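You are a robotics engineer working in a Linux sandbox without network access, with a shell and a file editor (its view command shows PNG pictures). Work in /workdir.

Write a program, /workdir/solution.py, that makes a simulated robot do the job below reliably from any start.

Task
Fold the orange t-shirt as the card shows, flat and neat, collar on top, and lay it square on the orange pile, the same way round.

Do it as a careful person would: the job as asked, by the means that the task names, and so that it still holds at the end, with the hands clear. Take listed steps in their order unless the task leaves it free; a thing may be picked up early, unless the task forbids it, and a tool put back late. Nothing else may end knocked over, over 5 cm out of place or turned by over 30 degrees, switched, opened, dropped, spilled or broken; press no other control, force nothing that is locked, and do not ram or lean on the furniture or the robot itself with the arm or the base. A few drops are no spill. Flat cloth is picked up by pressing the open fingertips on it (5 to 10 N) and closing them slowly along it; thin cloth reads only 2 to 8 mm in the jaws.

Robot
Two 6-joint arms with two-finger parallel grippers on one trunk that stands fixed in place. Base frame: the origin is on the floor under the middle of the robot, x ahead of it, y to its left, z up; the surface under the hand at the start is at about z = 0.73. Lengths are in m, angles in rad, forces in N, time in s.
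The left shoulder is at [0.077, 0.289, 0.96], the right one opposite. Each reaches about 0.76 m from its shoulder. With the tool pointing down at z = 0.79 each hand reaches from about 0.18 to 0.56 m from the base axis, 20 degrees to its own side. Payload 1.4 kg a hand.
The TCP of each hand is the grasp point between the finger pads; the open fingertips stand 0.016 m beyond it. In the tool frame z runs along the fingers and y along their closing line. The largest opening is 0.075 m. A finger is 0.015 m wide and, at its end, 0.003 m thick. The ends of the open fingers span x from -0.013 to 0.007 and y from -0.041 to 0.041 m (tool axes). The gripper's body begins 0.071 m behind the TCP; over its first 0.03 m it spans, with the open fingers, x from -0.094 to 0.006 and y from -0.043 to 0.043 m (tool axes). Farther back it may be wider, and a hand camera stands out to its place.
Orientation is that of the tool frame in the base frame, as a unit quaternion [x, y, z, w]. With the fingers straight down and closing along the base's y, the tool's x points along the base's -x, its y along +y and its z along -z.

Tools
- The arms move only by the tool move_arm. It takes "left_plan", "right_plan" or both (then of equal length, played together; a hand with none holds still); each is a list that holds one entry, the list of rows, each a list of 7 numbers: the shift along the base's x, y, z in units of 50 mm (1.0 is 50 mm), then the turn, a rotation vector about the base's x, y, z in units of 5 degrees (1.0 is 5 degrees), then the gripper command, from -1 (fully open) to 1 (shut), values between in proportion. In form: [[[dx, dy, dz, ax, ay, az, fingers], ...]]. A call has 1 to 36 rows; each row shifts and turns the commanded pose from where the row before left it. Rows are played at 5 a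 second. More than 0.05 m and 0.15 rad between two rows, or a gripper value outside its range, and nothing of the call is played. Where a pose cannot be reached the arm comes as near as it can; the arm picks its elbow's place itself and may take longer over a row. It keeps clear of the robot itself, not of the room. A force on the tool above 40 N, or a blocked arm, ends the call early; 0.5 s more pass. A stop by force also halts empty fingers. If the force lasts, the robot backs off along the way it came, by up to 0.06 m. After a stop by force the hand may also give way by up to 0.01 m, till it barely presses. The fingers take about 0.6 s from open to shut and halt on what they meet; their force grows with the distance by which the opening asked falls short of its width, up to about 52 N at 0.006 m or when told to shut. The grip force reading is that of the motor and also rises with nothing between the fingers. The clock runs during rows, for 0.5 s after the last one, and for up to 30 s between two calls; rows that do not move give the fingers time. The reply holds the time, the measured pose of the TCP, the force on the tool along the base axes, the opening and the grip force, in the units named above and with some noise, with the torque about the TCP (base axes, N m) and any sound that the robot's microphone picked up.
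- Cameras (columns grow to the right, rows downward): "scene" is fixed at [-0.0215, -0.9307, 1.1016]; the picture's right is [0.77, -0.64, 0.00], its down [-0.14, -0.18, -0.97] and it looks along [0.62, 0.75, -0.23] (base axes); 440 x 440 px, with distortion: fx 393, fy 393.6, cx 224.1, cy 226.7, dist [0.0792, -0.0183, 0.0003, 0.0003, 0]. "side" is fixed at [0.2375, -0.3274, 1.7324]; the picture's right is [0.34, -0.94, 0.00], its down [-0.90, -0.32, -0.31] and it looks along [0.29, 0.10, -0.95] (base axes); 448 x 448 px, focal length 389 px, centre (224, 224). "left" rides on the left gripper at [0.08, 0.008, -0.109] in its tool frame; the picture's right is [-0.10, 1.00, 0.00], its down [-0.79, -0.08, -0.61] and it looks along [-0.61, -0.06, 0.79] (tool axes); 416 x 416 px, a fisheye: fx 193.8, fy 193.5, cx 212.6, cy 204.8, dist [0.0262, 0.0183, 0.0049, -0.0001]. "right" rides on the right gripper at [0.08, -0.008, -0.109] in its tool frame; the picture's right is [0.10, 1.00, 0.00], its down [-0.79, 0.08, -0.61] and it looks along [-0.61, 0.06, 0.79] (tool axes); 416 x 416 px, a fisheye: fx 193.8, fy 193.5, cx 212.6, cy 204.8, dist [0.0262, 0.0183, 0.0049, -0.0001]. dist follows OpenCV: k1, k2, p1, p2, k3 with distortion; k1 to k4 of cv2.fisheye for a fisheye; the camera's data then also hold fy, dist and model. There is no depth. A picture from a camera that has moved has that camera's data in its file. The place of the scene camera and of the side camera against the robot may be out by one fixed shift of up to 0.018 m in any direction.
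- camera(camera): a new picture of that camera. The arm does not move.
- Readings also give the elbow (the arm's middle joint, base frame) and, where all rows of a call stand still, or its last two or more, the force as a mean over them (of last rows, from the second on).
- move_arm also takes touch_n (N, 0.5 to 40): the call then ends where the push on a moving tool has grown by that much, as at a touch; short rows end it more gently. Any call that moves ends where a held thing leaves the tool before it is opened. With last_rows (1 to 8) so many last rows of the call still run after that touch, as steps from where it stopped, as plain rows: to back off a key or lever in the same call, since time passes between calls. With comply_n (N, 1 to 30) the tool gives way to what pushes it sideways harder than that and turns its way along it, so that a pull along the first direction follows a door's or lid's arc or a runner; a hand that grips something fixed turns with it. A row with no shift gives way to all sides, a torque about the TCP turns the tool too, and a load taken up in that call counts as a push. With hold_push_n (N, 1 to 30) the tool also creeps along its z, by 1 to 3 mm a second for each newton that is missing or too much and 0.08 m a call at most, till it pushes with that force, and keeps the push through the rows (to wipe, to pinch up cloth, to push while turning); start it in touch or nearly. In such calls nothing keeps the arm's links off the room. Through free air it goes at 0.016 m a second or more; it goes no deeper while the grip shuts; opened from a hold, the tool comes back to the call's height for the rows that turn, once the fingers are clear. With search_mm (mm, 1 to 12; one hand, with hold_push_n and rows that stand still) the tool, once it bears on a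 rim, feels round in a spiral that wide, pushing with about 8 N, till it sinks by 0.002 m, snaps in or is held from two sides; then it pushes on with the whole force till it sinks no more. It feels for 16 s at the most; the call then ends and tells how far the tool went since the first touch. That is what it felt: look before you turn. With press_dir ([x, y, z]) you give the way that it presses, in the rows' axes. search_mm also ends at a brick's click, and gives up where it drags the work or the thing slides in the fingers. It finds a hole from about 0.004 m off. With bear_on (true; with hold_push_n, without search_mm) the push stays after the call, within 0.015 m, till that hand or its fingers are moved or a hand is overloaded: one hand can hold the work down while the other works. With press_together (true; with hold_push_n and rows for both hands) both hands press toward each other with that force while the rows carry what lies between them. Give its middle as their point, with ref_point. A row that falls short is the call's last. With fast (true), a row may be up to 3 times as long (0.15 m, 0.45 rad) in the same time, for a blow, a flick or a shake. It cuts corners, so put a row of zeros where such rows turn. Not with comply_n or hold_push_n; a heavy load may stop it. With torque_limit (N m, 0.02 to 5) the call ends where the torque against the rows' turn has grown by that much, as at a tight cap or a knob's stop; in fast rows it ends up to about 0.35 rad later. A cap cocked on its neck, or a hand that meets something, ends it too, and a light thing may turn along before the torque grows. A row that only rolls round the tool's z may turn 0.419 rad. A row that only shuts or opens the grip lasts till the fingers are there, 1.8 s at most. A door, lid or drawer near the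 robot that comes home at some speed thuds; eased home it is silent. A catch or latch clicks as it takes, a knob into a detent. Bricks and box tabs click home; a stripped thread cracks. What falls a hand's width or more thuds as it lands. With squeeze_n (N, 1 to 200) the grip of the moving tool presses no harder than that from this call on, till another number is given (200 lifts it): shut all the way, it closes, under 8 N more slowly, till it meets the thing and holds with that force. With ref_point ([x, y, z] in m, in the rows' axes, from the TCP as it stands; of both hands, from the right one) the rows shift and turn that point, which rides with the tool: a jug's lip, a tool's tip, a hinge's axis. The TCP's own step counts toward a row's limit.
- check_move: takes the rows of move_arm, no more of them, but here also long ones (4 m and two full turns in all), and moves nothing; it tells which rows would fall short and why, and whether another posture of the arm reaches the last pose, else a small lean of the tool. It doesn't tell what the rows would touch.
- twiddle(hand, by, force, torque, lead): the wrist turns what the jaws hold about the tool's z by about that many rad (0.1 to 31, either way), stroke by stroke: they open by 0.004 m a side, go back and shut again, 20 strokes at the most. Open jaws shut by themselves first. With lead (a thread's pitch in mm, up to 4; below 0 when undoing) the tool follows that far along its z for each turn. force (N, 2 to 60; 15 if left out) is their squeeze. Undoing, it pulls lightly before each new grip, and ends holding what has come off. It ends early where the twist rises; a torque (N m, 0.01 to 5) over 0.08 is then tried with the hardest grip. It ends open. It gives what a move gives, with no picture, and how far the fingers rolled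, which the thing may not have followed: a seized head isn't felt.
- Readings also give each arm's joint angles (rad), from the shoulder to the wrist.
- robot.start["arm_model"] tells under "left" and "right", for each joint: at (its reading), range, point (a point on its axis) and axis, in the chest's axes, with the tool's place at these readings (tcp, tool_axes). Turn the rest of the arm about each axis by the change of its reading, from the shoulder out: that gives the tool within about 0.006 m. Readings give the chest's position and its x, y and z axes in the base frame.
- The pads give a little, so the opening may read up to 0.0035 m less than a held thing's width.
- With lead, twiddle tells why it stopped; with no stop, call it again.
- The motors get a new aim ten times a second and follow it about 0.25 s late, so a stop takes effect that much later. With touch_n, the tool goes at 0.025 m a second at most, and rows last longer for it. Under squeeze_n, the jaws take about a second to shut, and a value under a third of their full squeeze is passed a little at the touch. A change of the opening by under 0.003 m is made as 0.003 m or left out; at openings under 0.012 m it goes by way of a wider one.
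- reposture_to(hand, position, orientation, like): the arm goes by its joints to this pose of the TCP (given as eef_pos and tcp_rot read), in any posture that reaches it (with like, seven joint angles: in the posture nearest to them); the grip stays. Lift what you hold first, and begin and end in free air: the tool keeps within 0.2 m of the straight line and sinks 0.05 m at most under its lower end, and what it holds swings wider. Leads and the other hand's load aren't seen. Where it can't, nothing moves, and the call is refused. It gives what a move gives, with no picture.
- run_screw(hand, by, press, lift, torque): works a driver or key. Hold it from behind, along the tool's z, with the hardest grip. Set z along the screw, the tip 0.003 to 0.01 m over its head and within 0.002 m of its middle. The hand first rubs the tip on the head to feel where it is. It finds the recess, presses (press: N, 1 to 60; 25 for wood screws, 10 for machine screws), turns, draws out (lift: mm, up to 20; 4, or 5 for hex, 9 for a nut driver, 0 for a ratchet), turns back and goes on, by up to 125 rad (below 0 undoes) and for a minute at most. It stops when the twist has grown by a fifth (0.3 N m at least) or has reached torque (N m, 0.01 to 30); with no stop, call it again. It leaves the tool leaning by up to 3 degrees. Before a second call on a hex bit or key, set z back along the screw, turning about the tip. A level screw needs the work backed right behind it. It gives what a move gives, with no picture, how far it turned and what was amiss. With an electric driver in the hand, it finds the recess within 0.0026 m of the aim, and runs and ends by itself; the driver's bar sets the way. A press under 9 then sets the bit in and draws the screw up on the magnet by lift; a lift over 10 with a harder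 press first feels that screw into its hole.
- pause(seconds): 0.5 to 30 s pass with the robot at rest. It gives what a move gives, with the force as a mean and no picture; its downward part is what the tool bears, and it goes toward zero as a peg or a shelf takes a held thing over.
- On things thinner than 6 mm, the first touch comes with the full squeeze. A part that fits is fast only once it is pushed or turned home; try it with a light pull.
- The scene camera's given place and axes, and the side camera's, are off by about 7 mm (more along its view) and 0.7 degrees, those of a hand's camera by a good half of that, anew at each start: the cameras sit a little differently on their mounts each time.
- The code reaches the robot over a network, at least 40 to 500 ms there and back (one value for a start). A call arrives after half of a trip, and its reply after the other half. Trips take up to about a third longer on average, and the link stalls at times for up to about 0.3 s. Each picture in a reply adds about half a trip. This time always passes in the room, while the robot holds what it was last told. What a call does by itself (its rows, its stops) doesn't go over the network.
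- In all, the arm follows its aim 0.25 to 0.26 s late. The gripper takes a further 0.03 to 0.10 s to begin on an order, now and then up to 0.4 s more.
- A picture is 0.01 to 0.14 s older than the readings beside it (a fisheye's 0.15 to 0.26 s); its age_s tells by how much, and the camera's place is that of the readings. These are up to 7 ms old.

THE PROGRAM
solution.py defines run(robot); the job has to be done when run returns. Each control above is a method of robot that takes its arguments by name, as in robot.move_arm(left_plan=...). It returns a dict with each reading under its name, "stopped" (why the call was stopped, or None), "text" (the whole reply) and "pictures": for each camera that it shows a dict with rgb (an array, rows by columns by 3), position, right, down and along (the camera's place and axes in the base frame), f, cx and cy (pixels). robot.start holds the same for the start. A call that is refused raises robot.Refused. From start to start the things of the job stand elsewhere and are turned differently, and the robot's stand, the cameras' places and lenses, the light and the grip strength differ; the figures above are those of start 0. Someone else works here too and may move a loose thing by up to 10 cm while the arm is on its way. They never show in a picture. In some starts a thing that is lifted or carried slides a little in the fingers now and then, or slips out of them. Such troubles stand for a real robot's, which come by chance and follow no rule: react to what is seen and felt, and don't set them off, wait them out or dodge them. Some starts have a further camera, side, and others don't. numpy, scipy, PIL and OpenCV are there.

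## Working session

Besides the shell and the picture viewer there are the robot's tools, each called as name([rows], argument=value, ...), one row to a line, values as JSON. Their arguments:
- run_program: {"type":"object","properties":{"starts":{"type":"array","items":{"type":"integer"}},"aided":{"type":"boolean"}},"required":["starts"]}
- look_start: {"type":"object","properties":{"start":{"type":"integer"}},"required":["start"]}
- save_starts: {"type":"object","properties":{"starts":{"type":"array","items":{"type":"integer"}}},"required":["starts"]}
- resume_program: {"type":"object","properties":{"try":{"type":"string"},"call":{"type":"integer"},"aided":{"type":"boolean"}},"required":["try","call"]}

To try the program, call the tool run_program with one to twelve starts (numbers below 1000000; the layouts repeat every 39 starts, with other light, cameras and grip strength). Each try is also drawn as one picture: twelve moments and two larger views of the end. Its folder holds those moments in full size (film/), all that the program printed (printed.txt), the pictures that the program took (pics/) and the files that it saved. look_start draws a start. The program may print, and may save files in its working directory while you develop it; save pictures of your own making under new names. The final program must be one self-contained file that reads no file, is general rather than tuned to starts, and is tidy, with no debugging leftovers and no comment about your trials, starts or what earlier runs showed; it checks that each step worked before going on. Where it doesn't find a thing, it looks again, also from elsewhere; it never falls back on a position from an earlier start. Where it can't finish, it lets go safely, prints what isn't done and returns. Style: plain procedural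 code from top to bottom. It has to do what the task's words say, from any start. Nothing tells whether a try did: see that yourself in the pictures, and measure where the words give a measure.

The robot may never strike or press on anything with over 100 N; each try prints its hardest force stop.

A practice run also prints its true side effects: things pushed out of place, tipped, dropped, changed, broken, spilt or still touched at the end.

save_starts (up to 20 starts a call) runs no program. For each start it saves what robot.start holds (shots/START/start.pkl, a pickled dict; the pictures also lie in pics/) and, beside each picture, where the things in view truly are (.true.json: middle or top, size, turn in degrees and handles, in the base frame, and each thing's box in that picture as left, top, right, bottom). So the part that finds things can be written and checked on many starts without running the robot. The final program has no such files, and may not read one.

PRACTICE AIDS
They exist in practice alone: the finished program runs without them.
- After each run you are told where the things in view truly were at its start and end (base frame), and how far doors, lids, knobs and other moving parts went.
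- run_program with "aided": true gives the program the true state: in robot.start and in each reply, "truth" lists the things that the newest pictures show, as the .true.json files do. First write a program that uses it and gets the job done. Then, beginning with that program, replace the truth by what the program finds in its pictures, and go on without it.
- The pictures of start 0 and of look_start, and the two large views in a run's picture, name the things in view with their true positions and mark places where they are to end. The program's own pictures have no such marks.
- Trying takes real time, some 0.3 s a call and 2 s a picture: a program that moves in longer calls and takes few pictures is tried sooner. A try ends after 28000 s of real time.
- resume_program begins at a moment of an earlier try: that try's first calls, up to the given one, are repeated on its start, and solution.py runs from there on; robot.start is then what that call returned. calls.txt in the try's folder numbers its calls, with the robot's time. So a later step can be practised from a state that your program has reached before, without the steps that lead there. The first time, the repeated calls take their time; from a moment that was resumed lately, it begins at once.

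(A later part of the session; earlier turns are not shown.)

View /tmp/a.png

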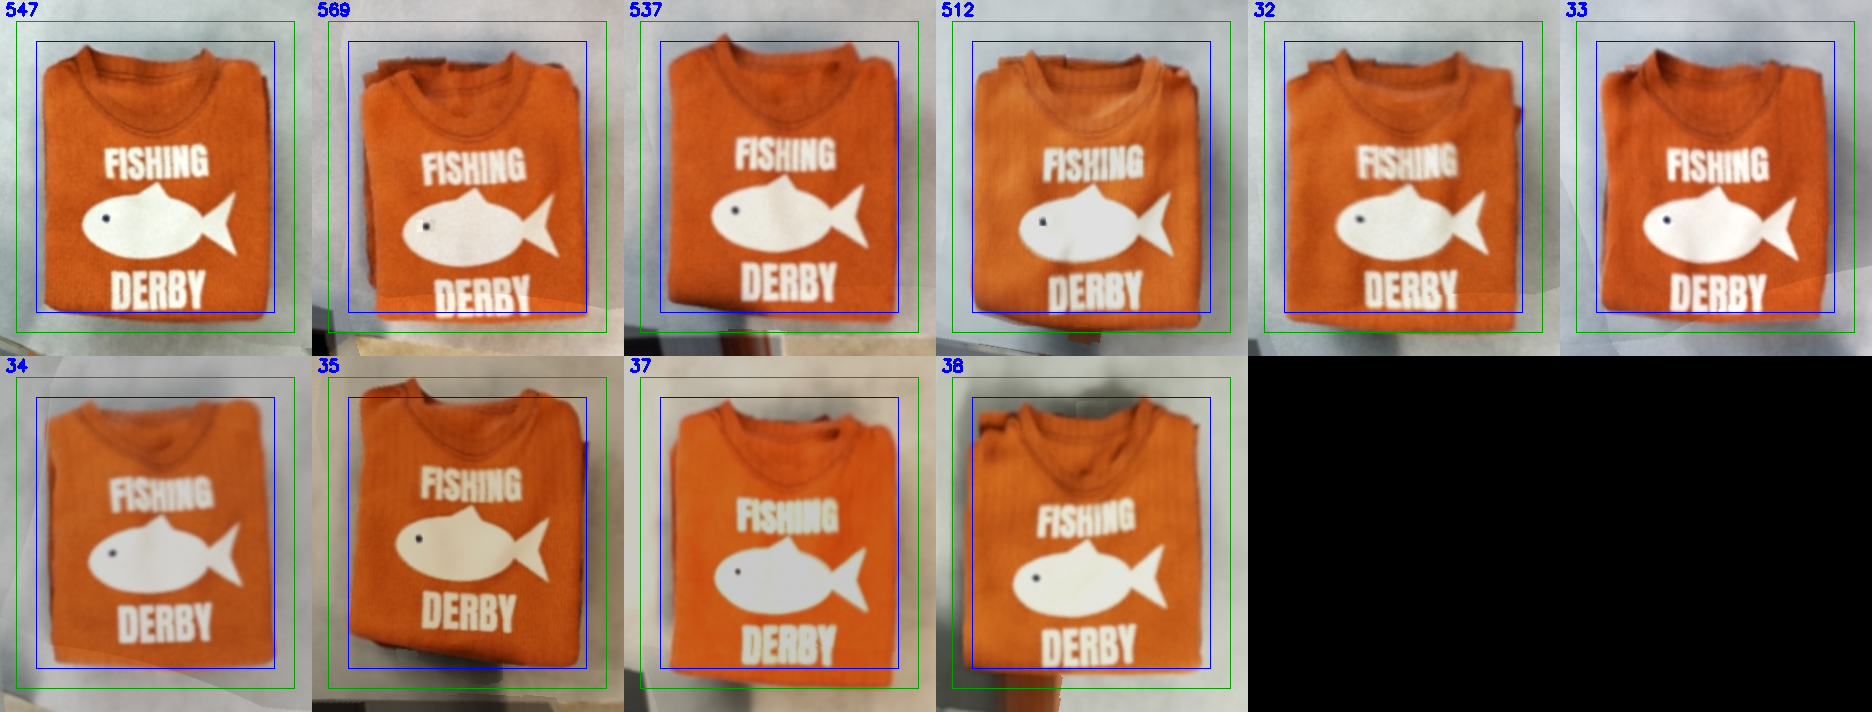

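```bash
cd /workdir; wc -l src/*.py; cat src/c_job.py
```

```text
  532 src/a_core.py
  211 src/b_hands.py
  385 src/c_job.py
 1128 total


# ---------------------------------------------------------------- the steps
# A step takes the shirt's frame, its rim in that frame and the number of tries so far, and returns where it should lie.

def turn_sideways(frame, rim, tries):
    """Slide the flat shirt a quarter turn, so that its hem lies at the left hand and its collar at the right."""
    y = placed(frame, MIDDLE)[1]
    stops = [(0.47, y + 0.085, -0.47), (0.475, y + 0.09, -1.1), (0.475, min(y + 0.095, 0.18), -1.64)]
    spots = {'left': ((0.11, 0.14), tool(0)), 'right': ((0.39, -0.15), tool(90))}
    return slide(frame, MIDDLE, stops, spots, FLAT_RIM)


def turn_face_down(frame, rim, tries):
    """Lift the shirt by the line of its first side fold and lay it away from the robot: face down, that side in."""
    v = -HALF_WIDTH - 0.008
    ends = {'left': crossing(edge(rim, (0, -0.16), (0, 0), 0.02), [(0, v), (1, v)])[0] + 0.012,
            'right': crossing(edge(rim, (0.486, -0.078), (0.451, -0.169), 0.02), [(0, v), (1, v)])[0] - 0.014}
    pinch({hand: (point(frame, ends[hand] + 0.004 * tries * s, v, FLAT_RIM), facing(hand))
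           for hand, s in SIDE.items()}, 0.04 + 0.004 * tries)
    (x, y), half = grip_span()

    def carry(*ways):
        return {hand: [((x, y + s * (half + 0.003), z), tool(-90 * s, tilt), 0, 0) for x, z, tilt in ways]
                for hand, s in SIDE.items()}

    move(carry((x, 0.79, 0), (x, 0.93, 8), (0.3, 1.05, 25), (0.255, 1.085, 30),
               *[(0.247 + 0.002 * k, 1.1 + 0.008 * k, 32) for k in range(6)]), speed=0.18, rest=5)
    check_hold()
    move(carry((0.305, 1.112, 30), (0.375, 1.067, 26), (0.45, 1.005, 22), (0.51, 0.945, 19), (0.555, 0.895, 19),
               (0.593, 0.86, 23), (0.623, 0.82, 27), (0.647, 0.787, 31), (0.666, 0.761, 35), (0.675, 0.75, 36)),
         speed=0.7)
    move({hand: [(S.goal[hand][0] + z * UP, None, 0.03, 0) for z in (0.0005, 0.001, 0.0015, 0.002, 0.07)]
          for hand in HANDS}, speed=0.18)
    return frame_at((0.69 - HALF_WIDTH, y - 0.013), -np.pi / 2, MIDDLE)


def fold_second_side(frame, rim, tries):
    """Take the near side by its hem corner and its sleeve's tip, and fold it in to leave the card's width."""
    far = edge(rim, (0.04, HALF_WIDTH), (0.42, HALF_WIDTH))
    corner = crossing(edge(rim, (0.02, -0.182), (0.26, -0.182), 0.04), edge(rim, (0, -0.16), (0, 0.08)))
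    neck = edge(rim, (NECK, -0.03), (NECK, 0.03), 0.025)[:, 0].mean()
    cuff = rim[near((0.37, -0.27), 0.07)(rim)]
    if len(cuff) < 3:
        raise Again('the sleeve was not found')
    out = cuff @ [0.236, -0.972]
    tip = cuff[out > out.max() - 0.003].mean(0)
    opening, onward = 0.034 + 0.004 * tries, direction(frame, 0, 1)
    places = {'left': corner + [0.013, 0], 'right': tip + [-0.005, 0.002]}
    hold = {hand: facing(hand, 0, np.degrees(frame[2]) + 90) for hand in HANDS}
    pinch({hand: (point(frame, u, v + opening / 2 + 0.003 * tries, FLAT_RIM), hold[hand])
           for hand, (u, v) in places.items()}, opening)
    ways = {}
    curl = np.clip([neck - 0.101, -0.279] - tip, [-0.015, -0.008], [0.015, 0.008])
    for hand, spread, tilt, top in (('left', 0, 25, 0.747), ('right', curl, 37, 0.753)):
        held = local_to(frame, where(hand)[0][:2])
        u, v = held + spread
        fold = beside(far, held[0]) - 2 * HALF_WIDTH - 0.002
        radius = fold - v - opening / 2
        arc = ((-0.6, -0.004, 0.42, 0.742, 0), (0, 0.004, 0.92, 0.74, 0.2), (0.55, -0.002, 0.5, 0.75, 0.6),
               (1, -0.014, 0, top + 0.006, 1), (1, -0.012, 0, top, 1))
        ways[hand] = [(point(frame, held[0], held[1] + 0.004, 0.754), None, 0, 0)]
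        ways[hand] += [(point(frame, u, fold + a * radius + b, z + k * radius), tilted(hold[hand], t * tilt, onward))
                       for a, b, k, z, t in arc]
    move(ways, speed=0.14, rest=1)
    check_hold()
    let_go(onward, 0.05, 0.045, unhook='right')
    return frame


def strip_sides(rim):
    """The two long edges of the shirt with its sides in, which have to be about the card's width apart."""
    left, right = (edge(rim, (0.02, s * HALF_WIDTH), (0.44, s * HALF_WIDTH)) for s in (1, -1))
    if abs((left - right)[:, 1].mean() - 2 * HALF_WIDTH) > 0.035:
        raise Again('the sides are not folded in to the right width')
    return left, right


def turn_collar_away(frame, rim, tries):
    """Slide the shirt a quarter turn back, so that its hem lies near the robot."""
    strip_sides(rim)
    if np.sum((np.abs(rim[:, 1]) > HALF_WIDTH + 0.04) & (np.abs(rim[:, 0] - 0.33) < 0.1)) > 5:
        raise Again('a sleeve sticks out')
    y = placed(frame, MIDDLE)[1]
    lane = np.clip(y - 0.105, -0.02, 0.06)
    stops = [(0.49, (y + lane) / 2 + 0.01, -np.pi / 4), (0.485, lane, 0.12)]
    spots = {'left': ((0.07, 0), tool(-90)), 'right': ((0.42, -0.06), tool(0))}
    return slide(frame, MIDDLE, stops, spots, TWO_LAYERS, 20)


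def far_hold(tip):
    """The most upright orientation in which the left hand reaches a place over the pile with the packet."""
    options = sorted((lean + yaw / 2, lean, yaw) for lean in range(42, 81, 3) for yaw in (10, 20, 30))
    return max((facing('left', lean, np.degrees(S.pile[2]) + yaw) for _, lean, yaw in options),
               key=lambda R: min(room('left', tip, R), 0.02))


def left_reaches(u, v, z):
    tip = point(S.pile, u, v, z)
    return room('left', tip, far_hold(tip)) > 0.003


def look_at_pile():
    return look_right([(S.pile[:2] + [0.06, 0], 0), (S.pile[:2] + [0, -0.06], -90)])


def draw_pile_nearer(shirt):
    """Where the left hand cannot reach the pile's far left corner, draw that corner a little toward it."""
    corner = 0.07, GRIP + 0.006
    home = S.pile = find_pile(look_at_pile(), shirt, 0.2)
    for _ in range(3):
        spare = PILE_SHIFT - np.linalg.norm(S.pile[:2] - home[:2])
        if left_reaches(*corner, LAY_HEIGHT) or spare < 0.005 or abs(S.pile[2] - home[2]) > PILE_TURN:
            return
        start = placed(S.pile, corner)
        end = start + min(0.028, spare + 0.004) * unit(S.base['left'][:2] - start)
        move({'right': [raised('right', 0.87), (at_height(start, 0.87), tool(-45), 0)]})
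        slide(S.pile, corner, [(*end, S.pile[2])], {'right': (corner, tool(-45))}, PILE_TOP)
        S.pile = find_pile(look_at_pile(), shirt, 0.2)


def left_grip():
    """How far from the packet's middle line the left hand has to hold it to reach the pile's far end."""
    return next((v for v in np.arange(GRIP, 0.086, 0.002) if left_reaches(HALF_LENGTH - PLEAT, v, LAY_HEIGHT)), 0.086)


def fold_hem_up(frame, rim, tries):
    """Take the hem by its corners and lay it, in a taut arc, on the shoulders."""
    left, right = strip_sides(rim)
    hem = edge(rim, (0, -0.08), (0, 0.08))
    corners = {'left': crossing(left, hem), 'right': crossing(right, hem)}
    fold = edge(rim, (NECK, -0.03), (NECK, 0.03), 0.02)[:, 0].mean() - FOLD_TO_NECK
    slant = np.clip((corners['left'][0] - corners['right'][0]) / 2, -0.002, 0.007)
    opening, onward = 0.032 + 0.005 * tries, direction(frame, 1, 0)
    hold = {hand: facing(hand, 33, np.degrees(frame[2])) for hand in HANDS}
    pinch({hand: (point(frame, *corners[hand] + [opening / 2 - 0.002 + 0.003 * tries, -0.012 * s], TWO_LAYERS),
                  hold[hand]) for hand, s in SIDE.items()}, opening, 6)
    held = {hand: local_to(frame, where(hand)[0][:2]) for hand in HANDS}
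    half = min((corners['left'][1] - corners['right'][1]) / 2 - 0.007, grip_span()[1] + 0.008)
    start, middle = (held['left'][1] + held['right'][1]) / 2, (left[1, 1] + right[1, 1]) / 2
    end = start + middle - (corners['left'][1] + corners['right'][1]) / 2 - (left_grip() - GRIP) / 2
    arc = ((-0.93, -0.015, 0.12, 0.745, 0), (-0.5, -0.005, 0.55, 0.74, 0), (-0.05, 0, 1, 0.731, 3),
           (0.1, 0, 1, 0.731, 6), (0.55, 0, 0.55, 0.745, 22), (1, -0.01, 0, 0.773, 45))
    ways = {}
    for hand, s in SIDE.items():
        crease = fold + s * slant
        radius = crease - 0.007 - held[hand][0] - opening / 2
        ways[hand] = [(point(frame, crease + a * radius + b, np.interp(a, [-1, 1], [start, end]) + s * half,
                             z + k * radius), tilted(hold[hand], tilt, onward), 0, 0) for a, b, k, z, tilt in arc]
    move(ways, speed=0.17, rest=1)
    check_hold()
    let_go(onward, 0.04, 0.035)
    return np.r_[placed(frame, [fold + HALF_LENGTH, middle]), frame[2] - np.pi]


def packet_length(rim):
    """The packet's length from its shoulders to its fold, which has to be about the card's."""
    shoulders, fold = (edge(rim, (s * HALF_LENGTH, -0.08), (s * HALF_LENGTH, 0.08))[:, 0].mean() for s in (-1, 1))
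    if abs(fold - shoulders - 2 * HALF_LENGTH) > 0.025:
        raise Again('the hem is not folded up to the right length')
    return fold - shoulders


def pickup():
    """The frame, beside the pile, in which both hands can take the packet by its open end."""
    lane = max(S.pile[1] + 0.31, -0.05)
    return np.array([0.415, lane, np.radians(16 + 70 * lane)])


def turn_round(frame, rim, tries):
    """Slide the packet, pressed along a diagonal, toward its pickup frame; a stroke turns it a quarter at the most."""
    packet_length(rim)
    goal, slack = pickup(), 0.11
    way = np.copysign(1, goal[2] - frame[2])
    first = way * ((way * frame[2] + np.pi / 4 + 1.05) % (np.pi / 2) - 1.05)
    stroke = way * min(abs(goal[2] - frame[2]) + slack, 0.9 - way * first)
    stops = [(min(frame[0], 0.44), (frame[1] + goal[1]) / 2, frame[2] + stroke / 10), (*goal[:2], frame[2] + stroke)]
    spots = {hand: (spin2(first - frame[2]) @ [0, 0.0935 * s] + [0.007, 0], facing(hand, 29, np.degrees(first) / 2))
             for hand, s in SIDE.items()}
    slide(frame, (0, 0), stops, spots, 0.74, follow=0.5)
    return np.r_[goal[:2], frame[2] + stroke - way * slack]


def packet_hold(hand, heading, lean=40):
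    """The left hand leans in, for reach. The right one stands more upright, with its camera inboard."""
    return facing(hand, lean, heading) if hand == 'left' else tool(heading - 90, 16, heading + 90)


def take_packet(frame, rim, tries):
    """Pinch hem and shoulders together, the deeper the longer the packet is, and return the grip.

    That is the packet's length, the cloth gathered in the jaws, how much more of it is in the right ones, how far left
    of the packet's middle line the hands' middle is, and half their distance."""
    heading, inward, length = np.degrees(frame[2]), direction(frame, 1, 0), packet_length(rim)
    pleat = PLEAT + min(np.clip(length - 0.245, 0, 0.011) + 0.008 * tries, 0.02)
    middle = np.mean([beside(edge(rim, (-0.085, s * HALF_WIDTH), (0.085, s * HALF_WIDTH)), -0.05) for s in (1, -1)])
    across, opening = {'left': middle + left_grip(), 'right': middle - GRIP}, min(pleat + 0.008, WIDEST)
    shoulders = rim[(rim[:, 0] < -0.08) & (np.abs(rim[:, 1:] - list(across.values())).min(1) < 0.008), 0]
    if len(shoulders) < 4:
        raise Again("the packet's open end was not found")
    u = np.median(shoulders) + pleat - opening / 2
    move({'right': [(point(frame, u, across['right'], 0.93), packet_hold('right', heading))]})
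    pinch({hand: (point(frame, u, across[hand], 0.737), tilted(packet_hold(hand, heading), 6, inward))
           for hand in HANDS}, opening, 5, WELL_HELD - 0.001 * tries)
    between, half = grip_span()
    aside = local_to(frame, between)[1] - middle
    return SimpleNamespace(length=length, pleat=pleat, skew=SKEW, aside=aside + 0.002, half=half + 0.002)


def fold_end(length):
    """How far the right hand sees the fold end of the laid packet too far to the right, and too far onward."""
    view, local = take('right')[0], grid(-0.19, 0.02, -0.17, 0, 0.001)
    cloth = sample(view, view.cloth, np.dstack([placed(S.pile, local), np.full(local.shape[:2], PILE_TOP + 0.015)]))
    cloth = cv2.morphologyEx((cloth > 0.5).astype(np.uint8), cv2.MORPH_OPEN, np.ones((3, 3)))
    u, v = local[:, 0, 0], local[0, :, 1]
    side = np.median(v[cloth.argmax(1)][(u > -0.095) & (u < -0.06)])
    fold = np.median(u[cloth.argmax(0)][(v > -0.09) & (v < -0.06)])
    return -HALF_WIDTH - 0.0035 - side, fold + length / 2 + 0.002


def way_over_pile(grip):
    """Both hands' poses on the way that lays the hanging packet down, as a function of the share of that way.

    It begins clear of the plate and, the farther the left hand reaches across, the farther ahead of the right arm."""
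    heading, onward = np.degrees(S.pile[2]), direction(S.pile, 1, 0)
    nearest = PLATE[0] + 0.007 + 0.3 * max(0, -0.36 - placed(S.pile, (LAY_START, grip.half))[1])
    first = max(LAY_START, (nearest - S.pile[0] + grip.half * abs(onward[1])) / onward[0])
    pleat = {s: grip.pleat - s * grip.skew / 2 for s in (1, -1)}
    end = {s: (grip.length / 2 - pleat[s] + 0.005, grip.aside + s * grip.half) for s in (1, -1)}
    shift = next((d for d in np.arange(0, 0.01, 0.002) if left_reaches(end[1][0], end[1][1] + d, LAY_HEIGHT)), 0.01)

    def place(s, t):
        (u, v), hang = end[s], PILE_TOP + grip.length - pleat[s] + 0.013
        z = LAY_HEIGHT + (hang - LAY_HEIGHT) * np.interp(t, [0, 0.27, 0.66, 0.88, 1], [1, 0.82, 0.46, 0.2, 0])
        return np.array([first + t * (u - first), v + t * shift, z])

    last = next((t for t in np.arange(1, 0.6, -0.03) if left_reaches(*place(1, t))), 0.6)
    stretched = far_hold(point(S.pile, *place(1, last)))

    def poses(t, higher=0.0, leftward=0.0):
        left = stretched if t > 0.5 else facing('left', 60, min(heading, 90 * t - 10 - 0.3 * heading))
        right = tilted(packet_hold('right', heading), np.interp(t, [0.66, 1], [0, 8]), onward)
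        return {'left': (point(S.pile, *place(1, min(t, last))) + [0, leftward, higher], left, 0, 0),
                'right': (point(S.pile, *place(-1, t)) + [0, leftward, higher], right, 0, 0)}

    return poses


def lift_packet(heading, grip):
    """Raise the pinched end till the packet hangs, and carry it to above the start of the way over the pile."""
    def carried(at, u, z, lean=40):
        return {hand: (point(at, u, s * grip.half, z), packet_hold(hand, np.degrees(at[2]), lean), 0, 0)
                for hand, s in SIDE.items()}

    way = way_over_pile(grip)
    x, y, z = np.mean([pose[0] for pose in way(0, 0.035).values()], 0)
    start = np.r_[grip_span()[0], heading]
    midway = (start + [x, y, S.pile[2]]) / 2
    move(paths(carried(start, 0.01, 0.8), carried(start, 0.035, 0.88), carried(start, 0.06, 0.95),
               carried(start, 0.05, z, 45), carried(midway, 0.03, z, 50), way(0, 0.035, 0.03), way(0, 0.032, 0.008)),
         speed=0.13)


def lay_packet(grip):
    """Lay the hanging packet down and let go; where its fold end misses the pile's, lift it and lay it anew first."""
    for attempts_left in (2, 1, 0):
        way = way_over_pile(grip)
        move(paths(way(0, 0.03)), speed=0.08, rest=6)
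        settle(HANDS, 0.004, 1)
        check_hold()
        move(paths(*map(way, (0, 0.27, 0.66, 0.88, 1))), speed=0.12, rest=3)
        rightward, onward = np.clip(fold_end(grip.length), -0.025, 0.025)
        if (abs(rightward) < 0.0075 and abs(onward) < 0.011) or not attempts_left or not holding(BOTH_HALVES):
            break
        move(paths(*map(way, (0.88, 0.66, 0.27, 0)), way(0, 0.03)), speed=0.12)
        twist = rightward * (0.45 if rightward > 0 else 0.8)
        grip.aside += 0.8 * rightward - twist
        grip.pleat += 0.7 * onward - twist / 2
        grip.skew = np.clip(grip.skew + twist, -0.02, 0.02)
    S.kept_whole = holding(BOTH_HALVES)
    # On a pile that is turned to the left, the fingers lie across the packet's thick edge and have to sweep higher.
    rises = np.interp(S.pile[2], [0.19, 0.3], [0, 1]) * np.array([0.018, 0.005])
    let_go(direction(S.pile, 1, 0), 0.05, grip.pleat - 0.01, rises=rises)


def turn_over_onto_pile(frame, rim, tries):
    """Lift the packet by its open end till it hangs, and lay it on the pile from the near edge on, collar up."""
    for _ in range(3):
        if np.any(np.abs(frame - pickup()) > [0.025, 0.025, 0.11]):
            frame, rim = find(PACKET, turn_round(frame, rim, tries), PACKET_RIM)
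    move({'left': [((0.36, 0.25, 0.95), facing('left', 25, np.degrees(frame[2])))]})
    S.pile = find_pile(look_at_pile(), frame[:2], 0.17)
    grip = take_packet(frame, rim, tries)
    lift_packet(frame[2], grip)
    lay_packet(grip)
    move({'left': [(where('left')[0] + [0, 0.1, 0.06], facing('left', 55)), ((0.36, 0.2, 0.97), facing('left', 25))]})
    return S.pile


def stroke_collar():
    """Stroke the top toward the collar with the right hand's open fingers, so that the pinched end lies flat."""
    heading, ways = np.degrees(S.pile[2]), [raised('right', 0.86)]
    for v in (-0.048, 0.048):
        ways += [(point(S.pile, u, v, PILE_TOP + z), tool(heading, 20, heading), 0.048, 0)
                 for u, z in ((-0.01, 0.07), (0, 0.032), (0.05, 0.028), (0.13, 0.025), (0.135, 0.07))]
    move({'right': ways}, speed=0.12)


def pat_flat():
    """Pat three rows across the packet with the right hand's open fingers."""
    for u in (-0.077, -0.01, 0.06):
        ways = [raised('right', 0.86)]
        for v in (0.08, 0.04, 0, -0.04, -0.08):
            ways += [(point(S.pile, u, v, PILE_TOP + z), tool(np.degrees(S.pile[2]) - 90), 0.045, 0)
                     for z in (0.06, 0.02, 0.007, 0.006, 0.02, 0.06)]
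        move({'right': ways}, speed=0.15)


def overhang():
    """How far the cloth on the pile is seen to stand out beyond the pile's outline."""
    local = grid(-0.22, 0.22, -0.22, 0.22, 0.004)
    cloth, seen = plan_view(look_at_pile(), placed(S.pile, local), PILE_TOP + 0.005)
    out = outline_distance(PILE, local.reshape(-1, 2)).reshape(seen.shape)
    mask = cv2.morphologyEx((seen & (cloth > 0.5) | (out < 0)).astype(np.uint8), cv2.MORPH_OPEN, np.ones((3, 3)))
    labels = cv2.connectedComponents(mask)[1]
    return out[labels == labels[out < -0.05][0]].max()


# ---------------------------------------------------------------- the job

def do(step, outline, guess, z):
    """Find the shirt in the shape that the last step should have left, and do the next, up to three times."""
    for tries in range(3):
        guess, rim = find(outline, guess, z)
        try:
            return step(guess, rim, tries)
        except Again as trouble:
            reason = str(trouble)
    raise Failed(reason)


def give_up():
    """Lower what the hands hold, open them and lift them clear."""
    for hand in HANDS:
        S.goal[hand] = (*where(hand), S.opening[hand], 0.0)
    try:
        if any(S.opening[hand] == 0 and width(hand) > HELD for hand in HANDS):
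            move({hand: [(np.clip(where(hand)[0], [0.3, -1, 0], [1, 1, 0.83]),)] for hand in HANDS}, speed=0.12)
        move({hand: [(None, None, WIDEST), (None,), (None,), raised(hand, 0.92)] for hand in HANDS}, speed=0.12)
    except (Failed, S.robot.Refused) as trouble:
        print('The hands could not be lifted clear:', trouble)


def run(robot):
    begin(robot)
    todo = ['face down', 'sides in', 'hem up', 'turned over onto the pile', 'flat and square on the pile']
    try:
        frame, views = survey()
        S.pile = find_pile(views, placed(frame, MIDDLE), 0.27)
        frame = do(turn_sideways, OUTLINE, frame, FLAT_RIM)
        frame = do(turn_face_down, OUTLINE, frame, FLAT_RIM)
        todo.remove('face down')

        frame = do(fold_second_side, ONE_SIDE_IN, frame, FLAT_RIM)
        frame = do(turn_collar_away, STRIP, frame, STRIP_RIM)
        todo.remove('sides in')

        draw_pile_nearer(placed(frame, MIDDLE))
        frame = do(fold_hem_up, STRIP, frame, STRIP_RIM)
        frame = do(turn_round, PACKET, frame, PACKET_RIM)
        todo.remove('hem up')

        frame = do(turn_round, PACKET, frame, PACKET_RIM)
        do(turn_over_onto_pile, PACKET, frame, PACKET_RIM)
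        todo.remove('turned over onto the pile')

        stroke_collar()
        pat_flat()
        if not S.kept_whole:
            raise Failed('a part of the shirt slipped out of the fingers on the way to the pile')
        if overhang() > 0.027:
            raise Failed("the shirt stands out beyond the pile's edges")
    except (Failed, robot.Refused) as trouble:
        give_up()
        print('Stopped, because %s. Not done: %s.' % (trouble, ', '.join(todo)))
```

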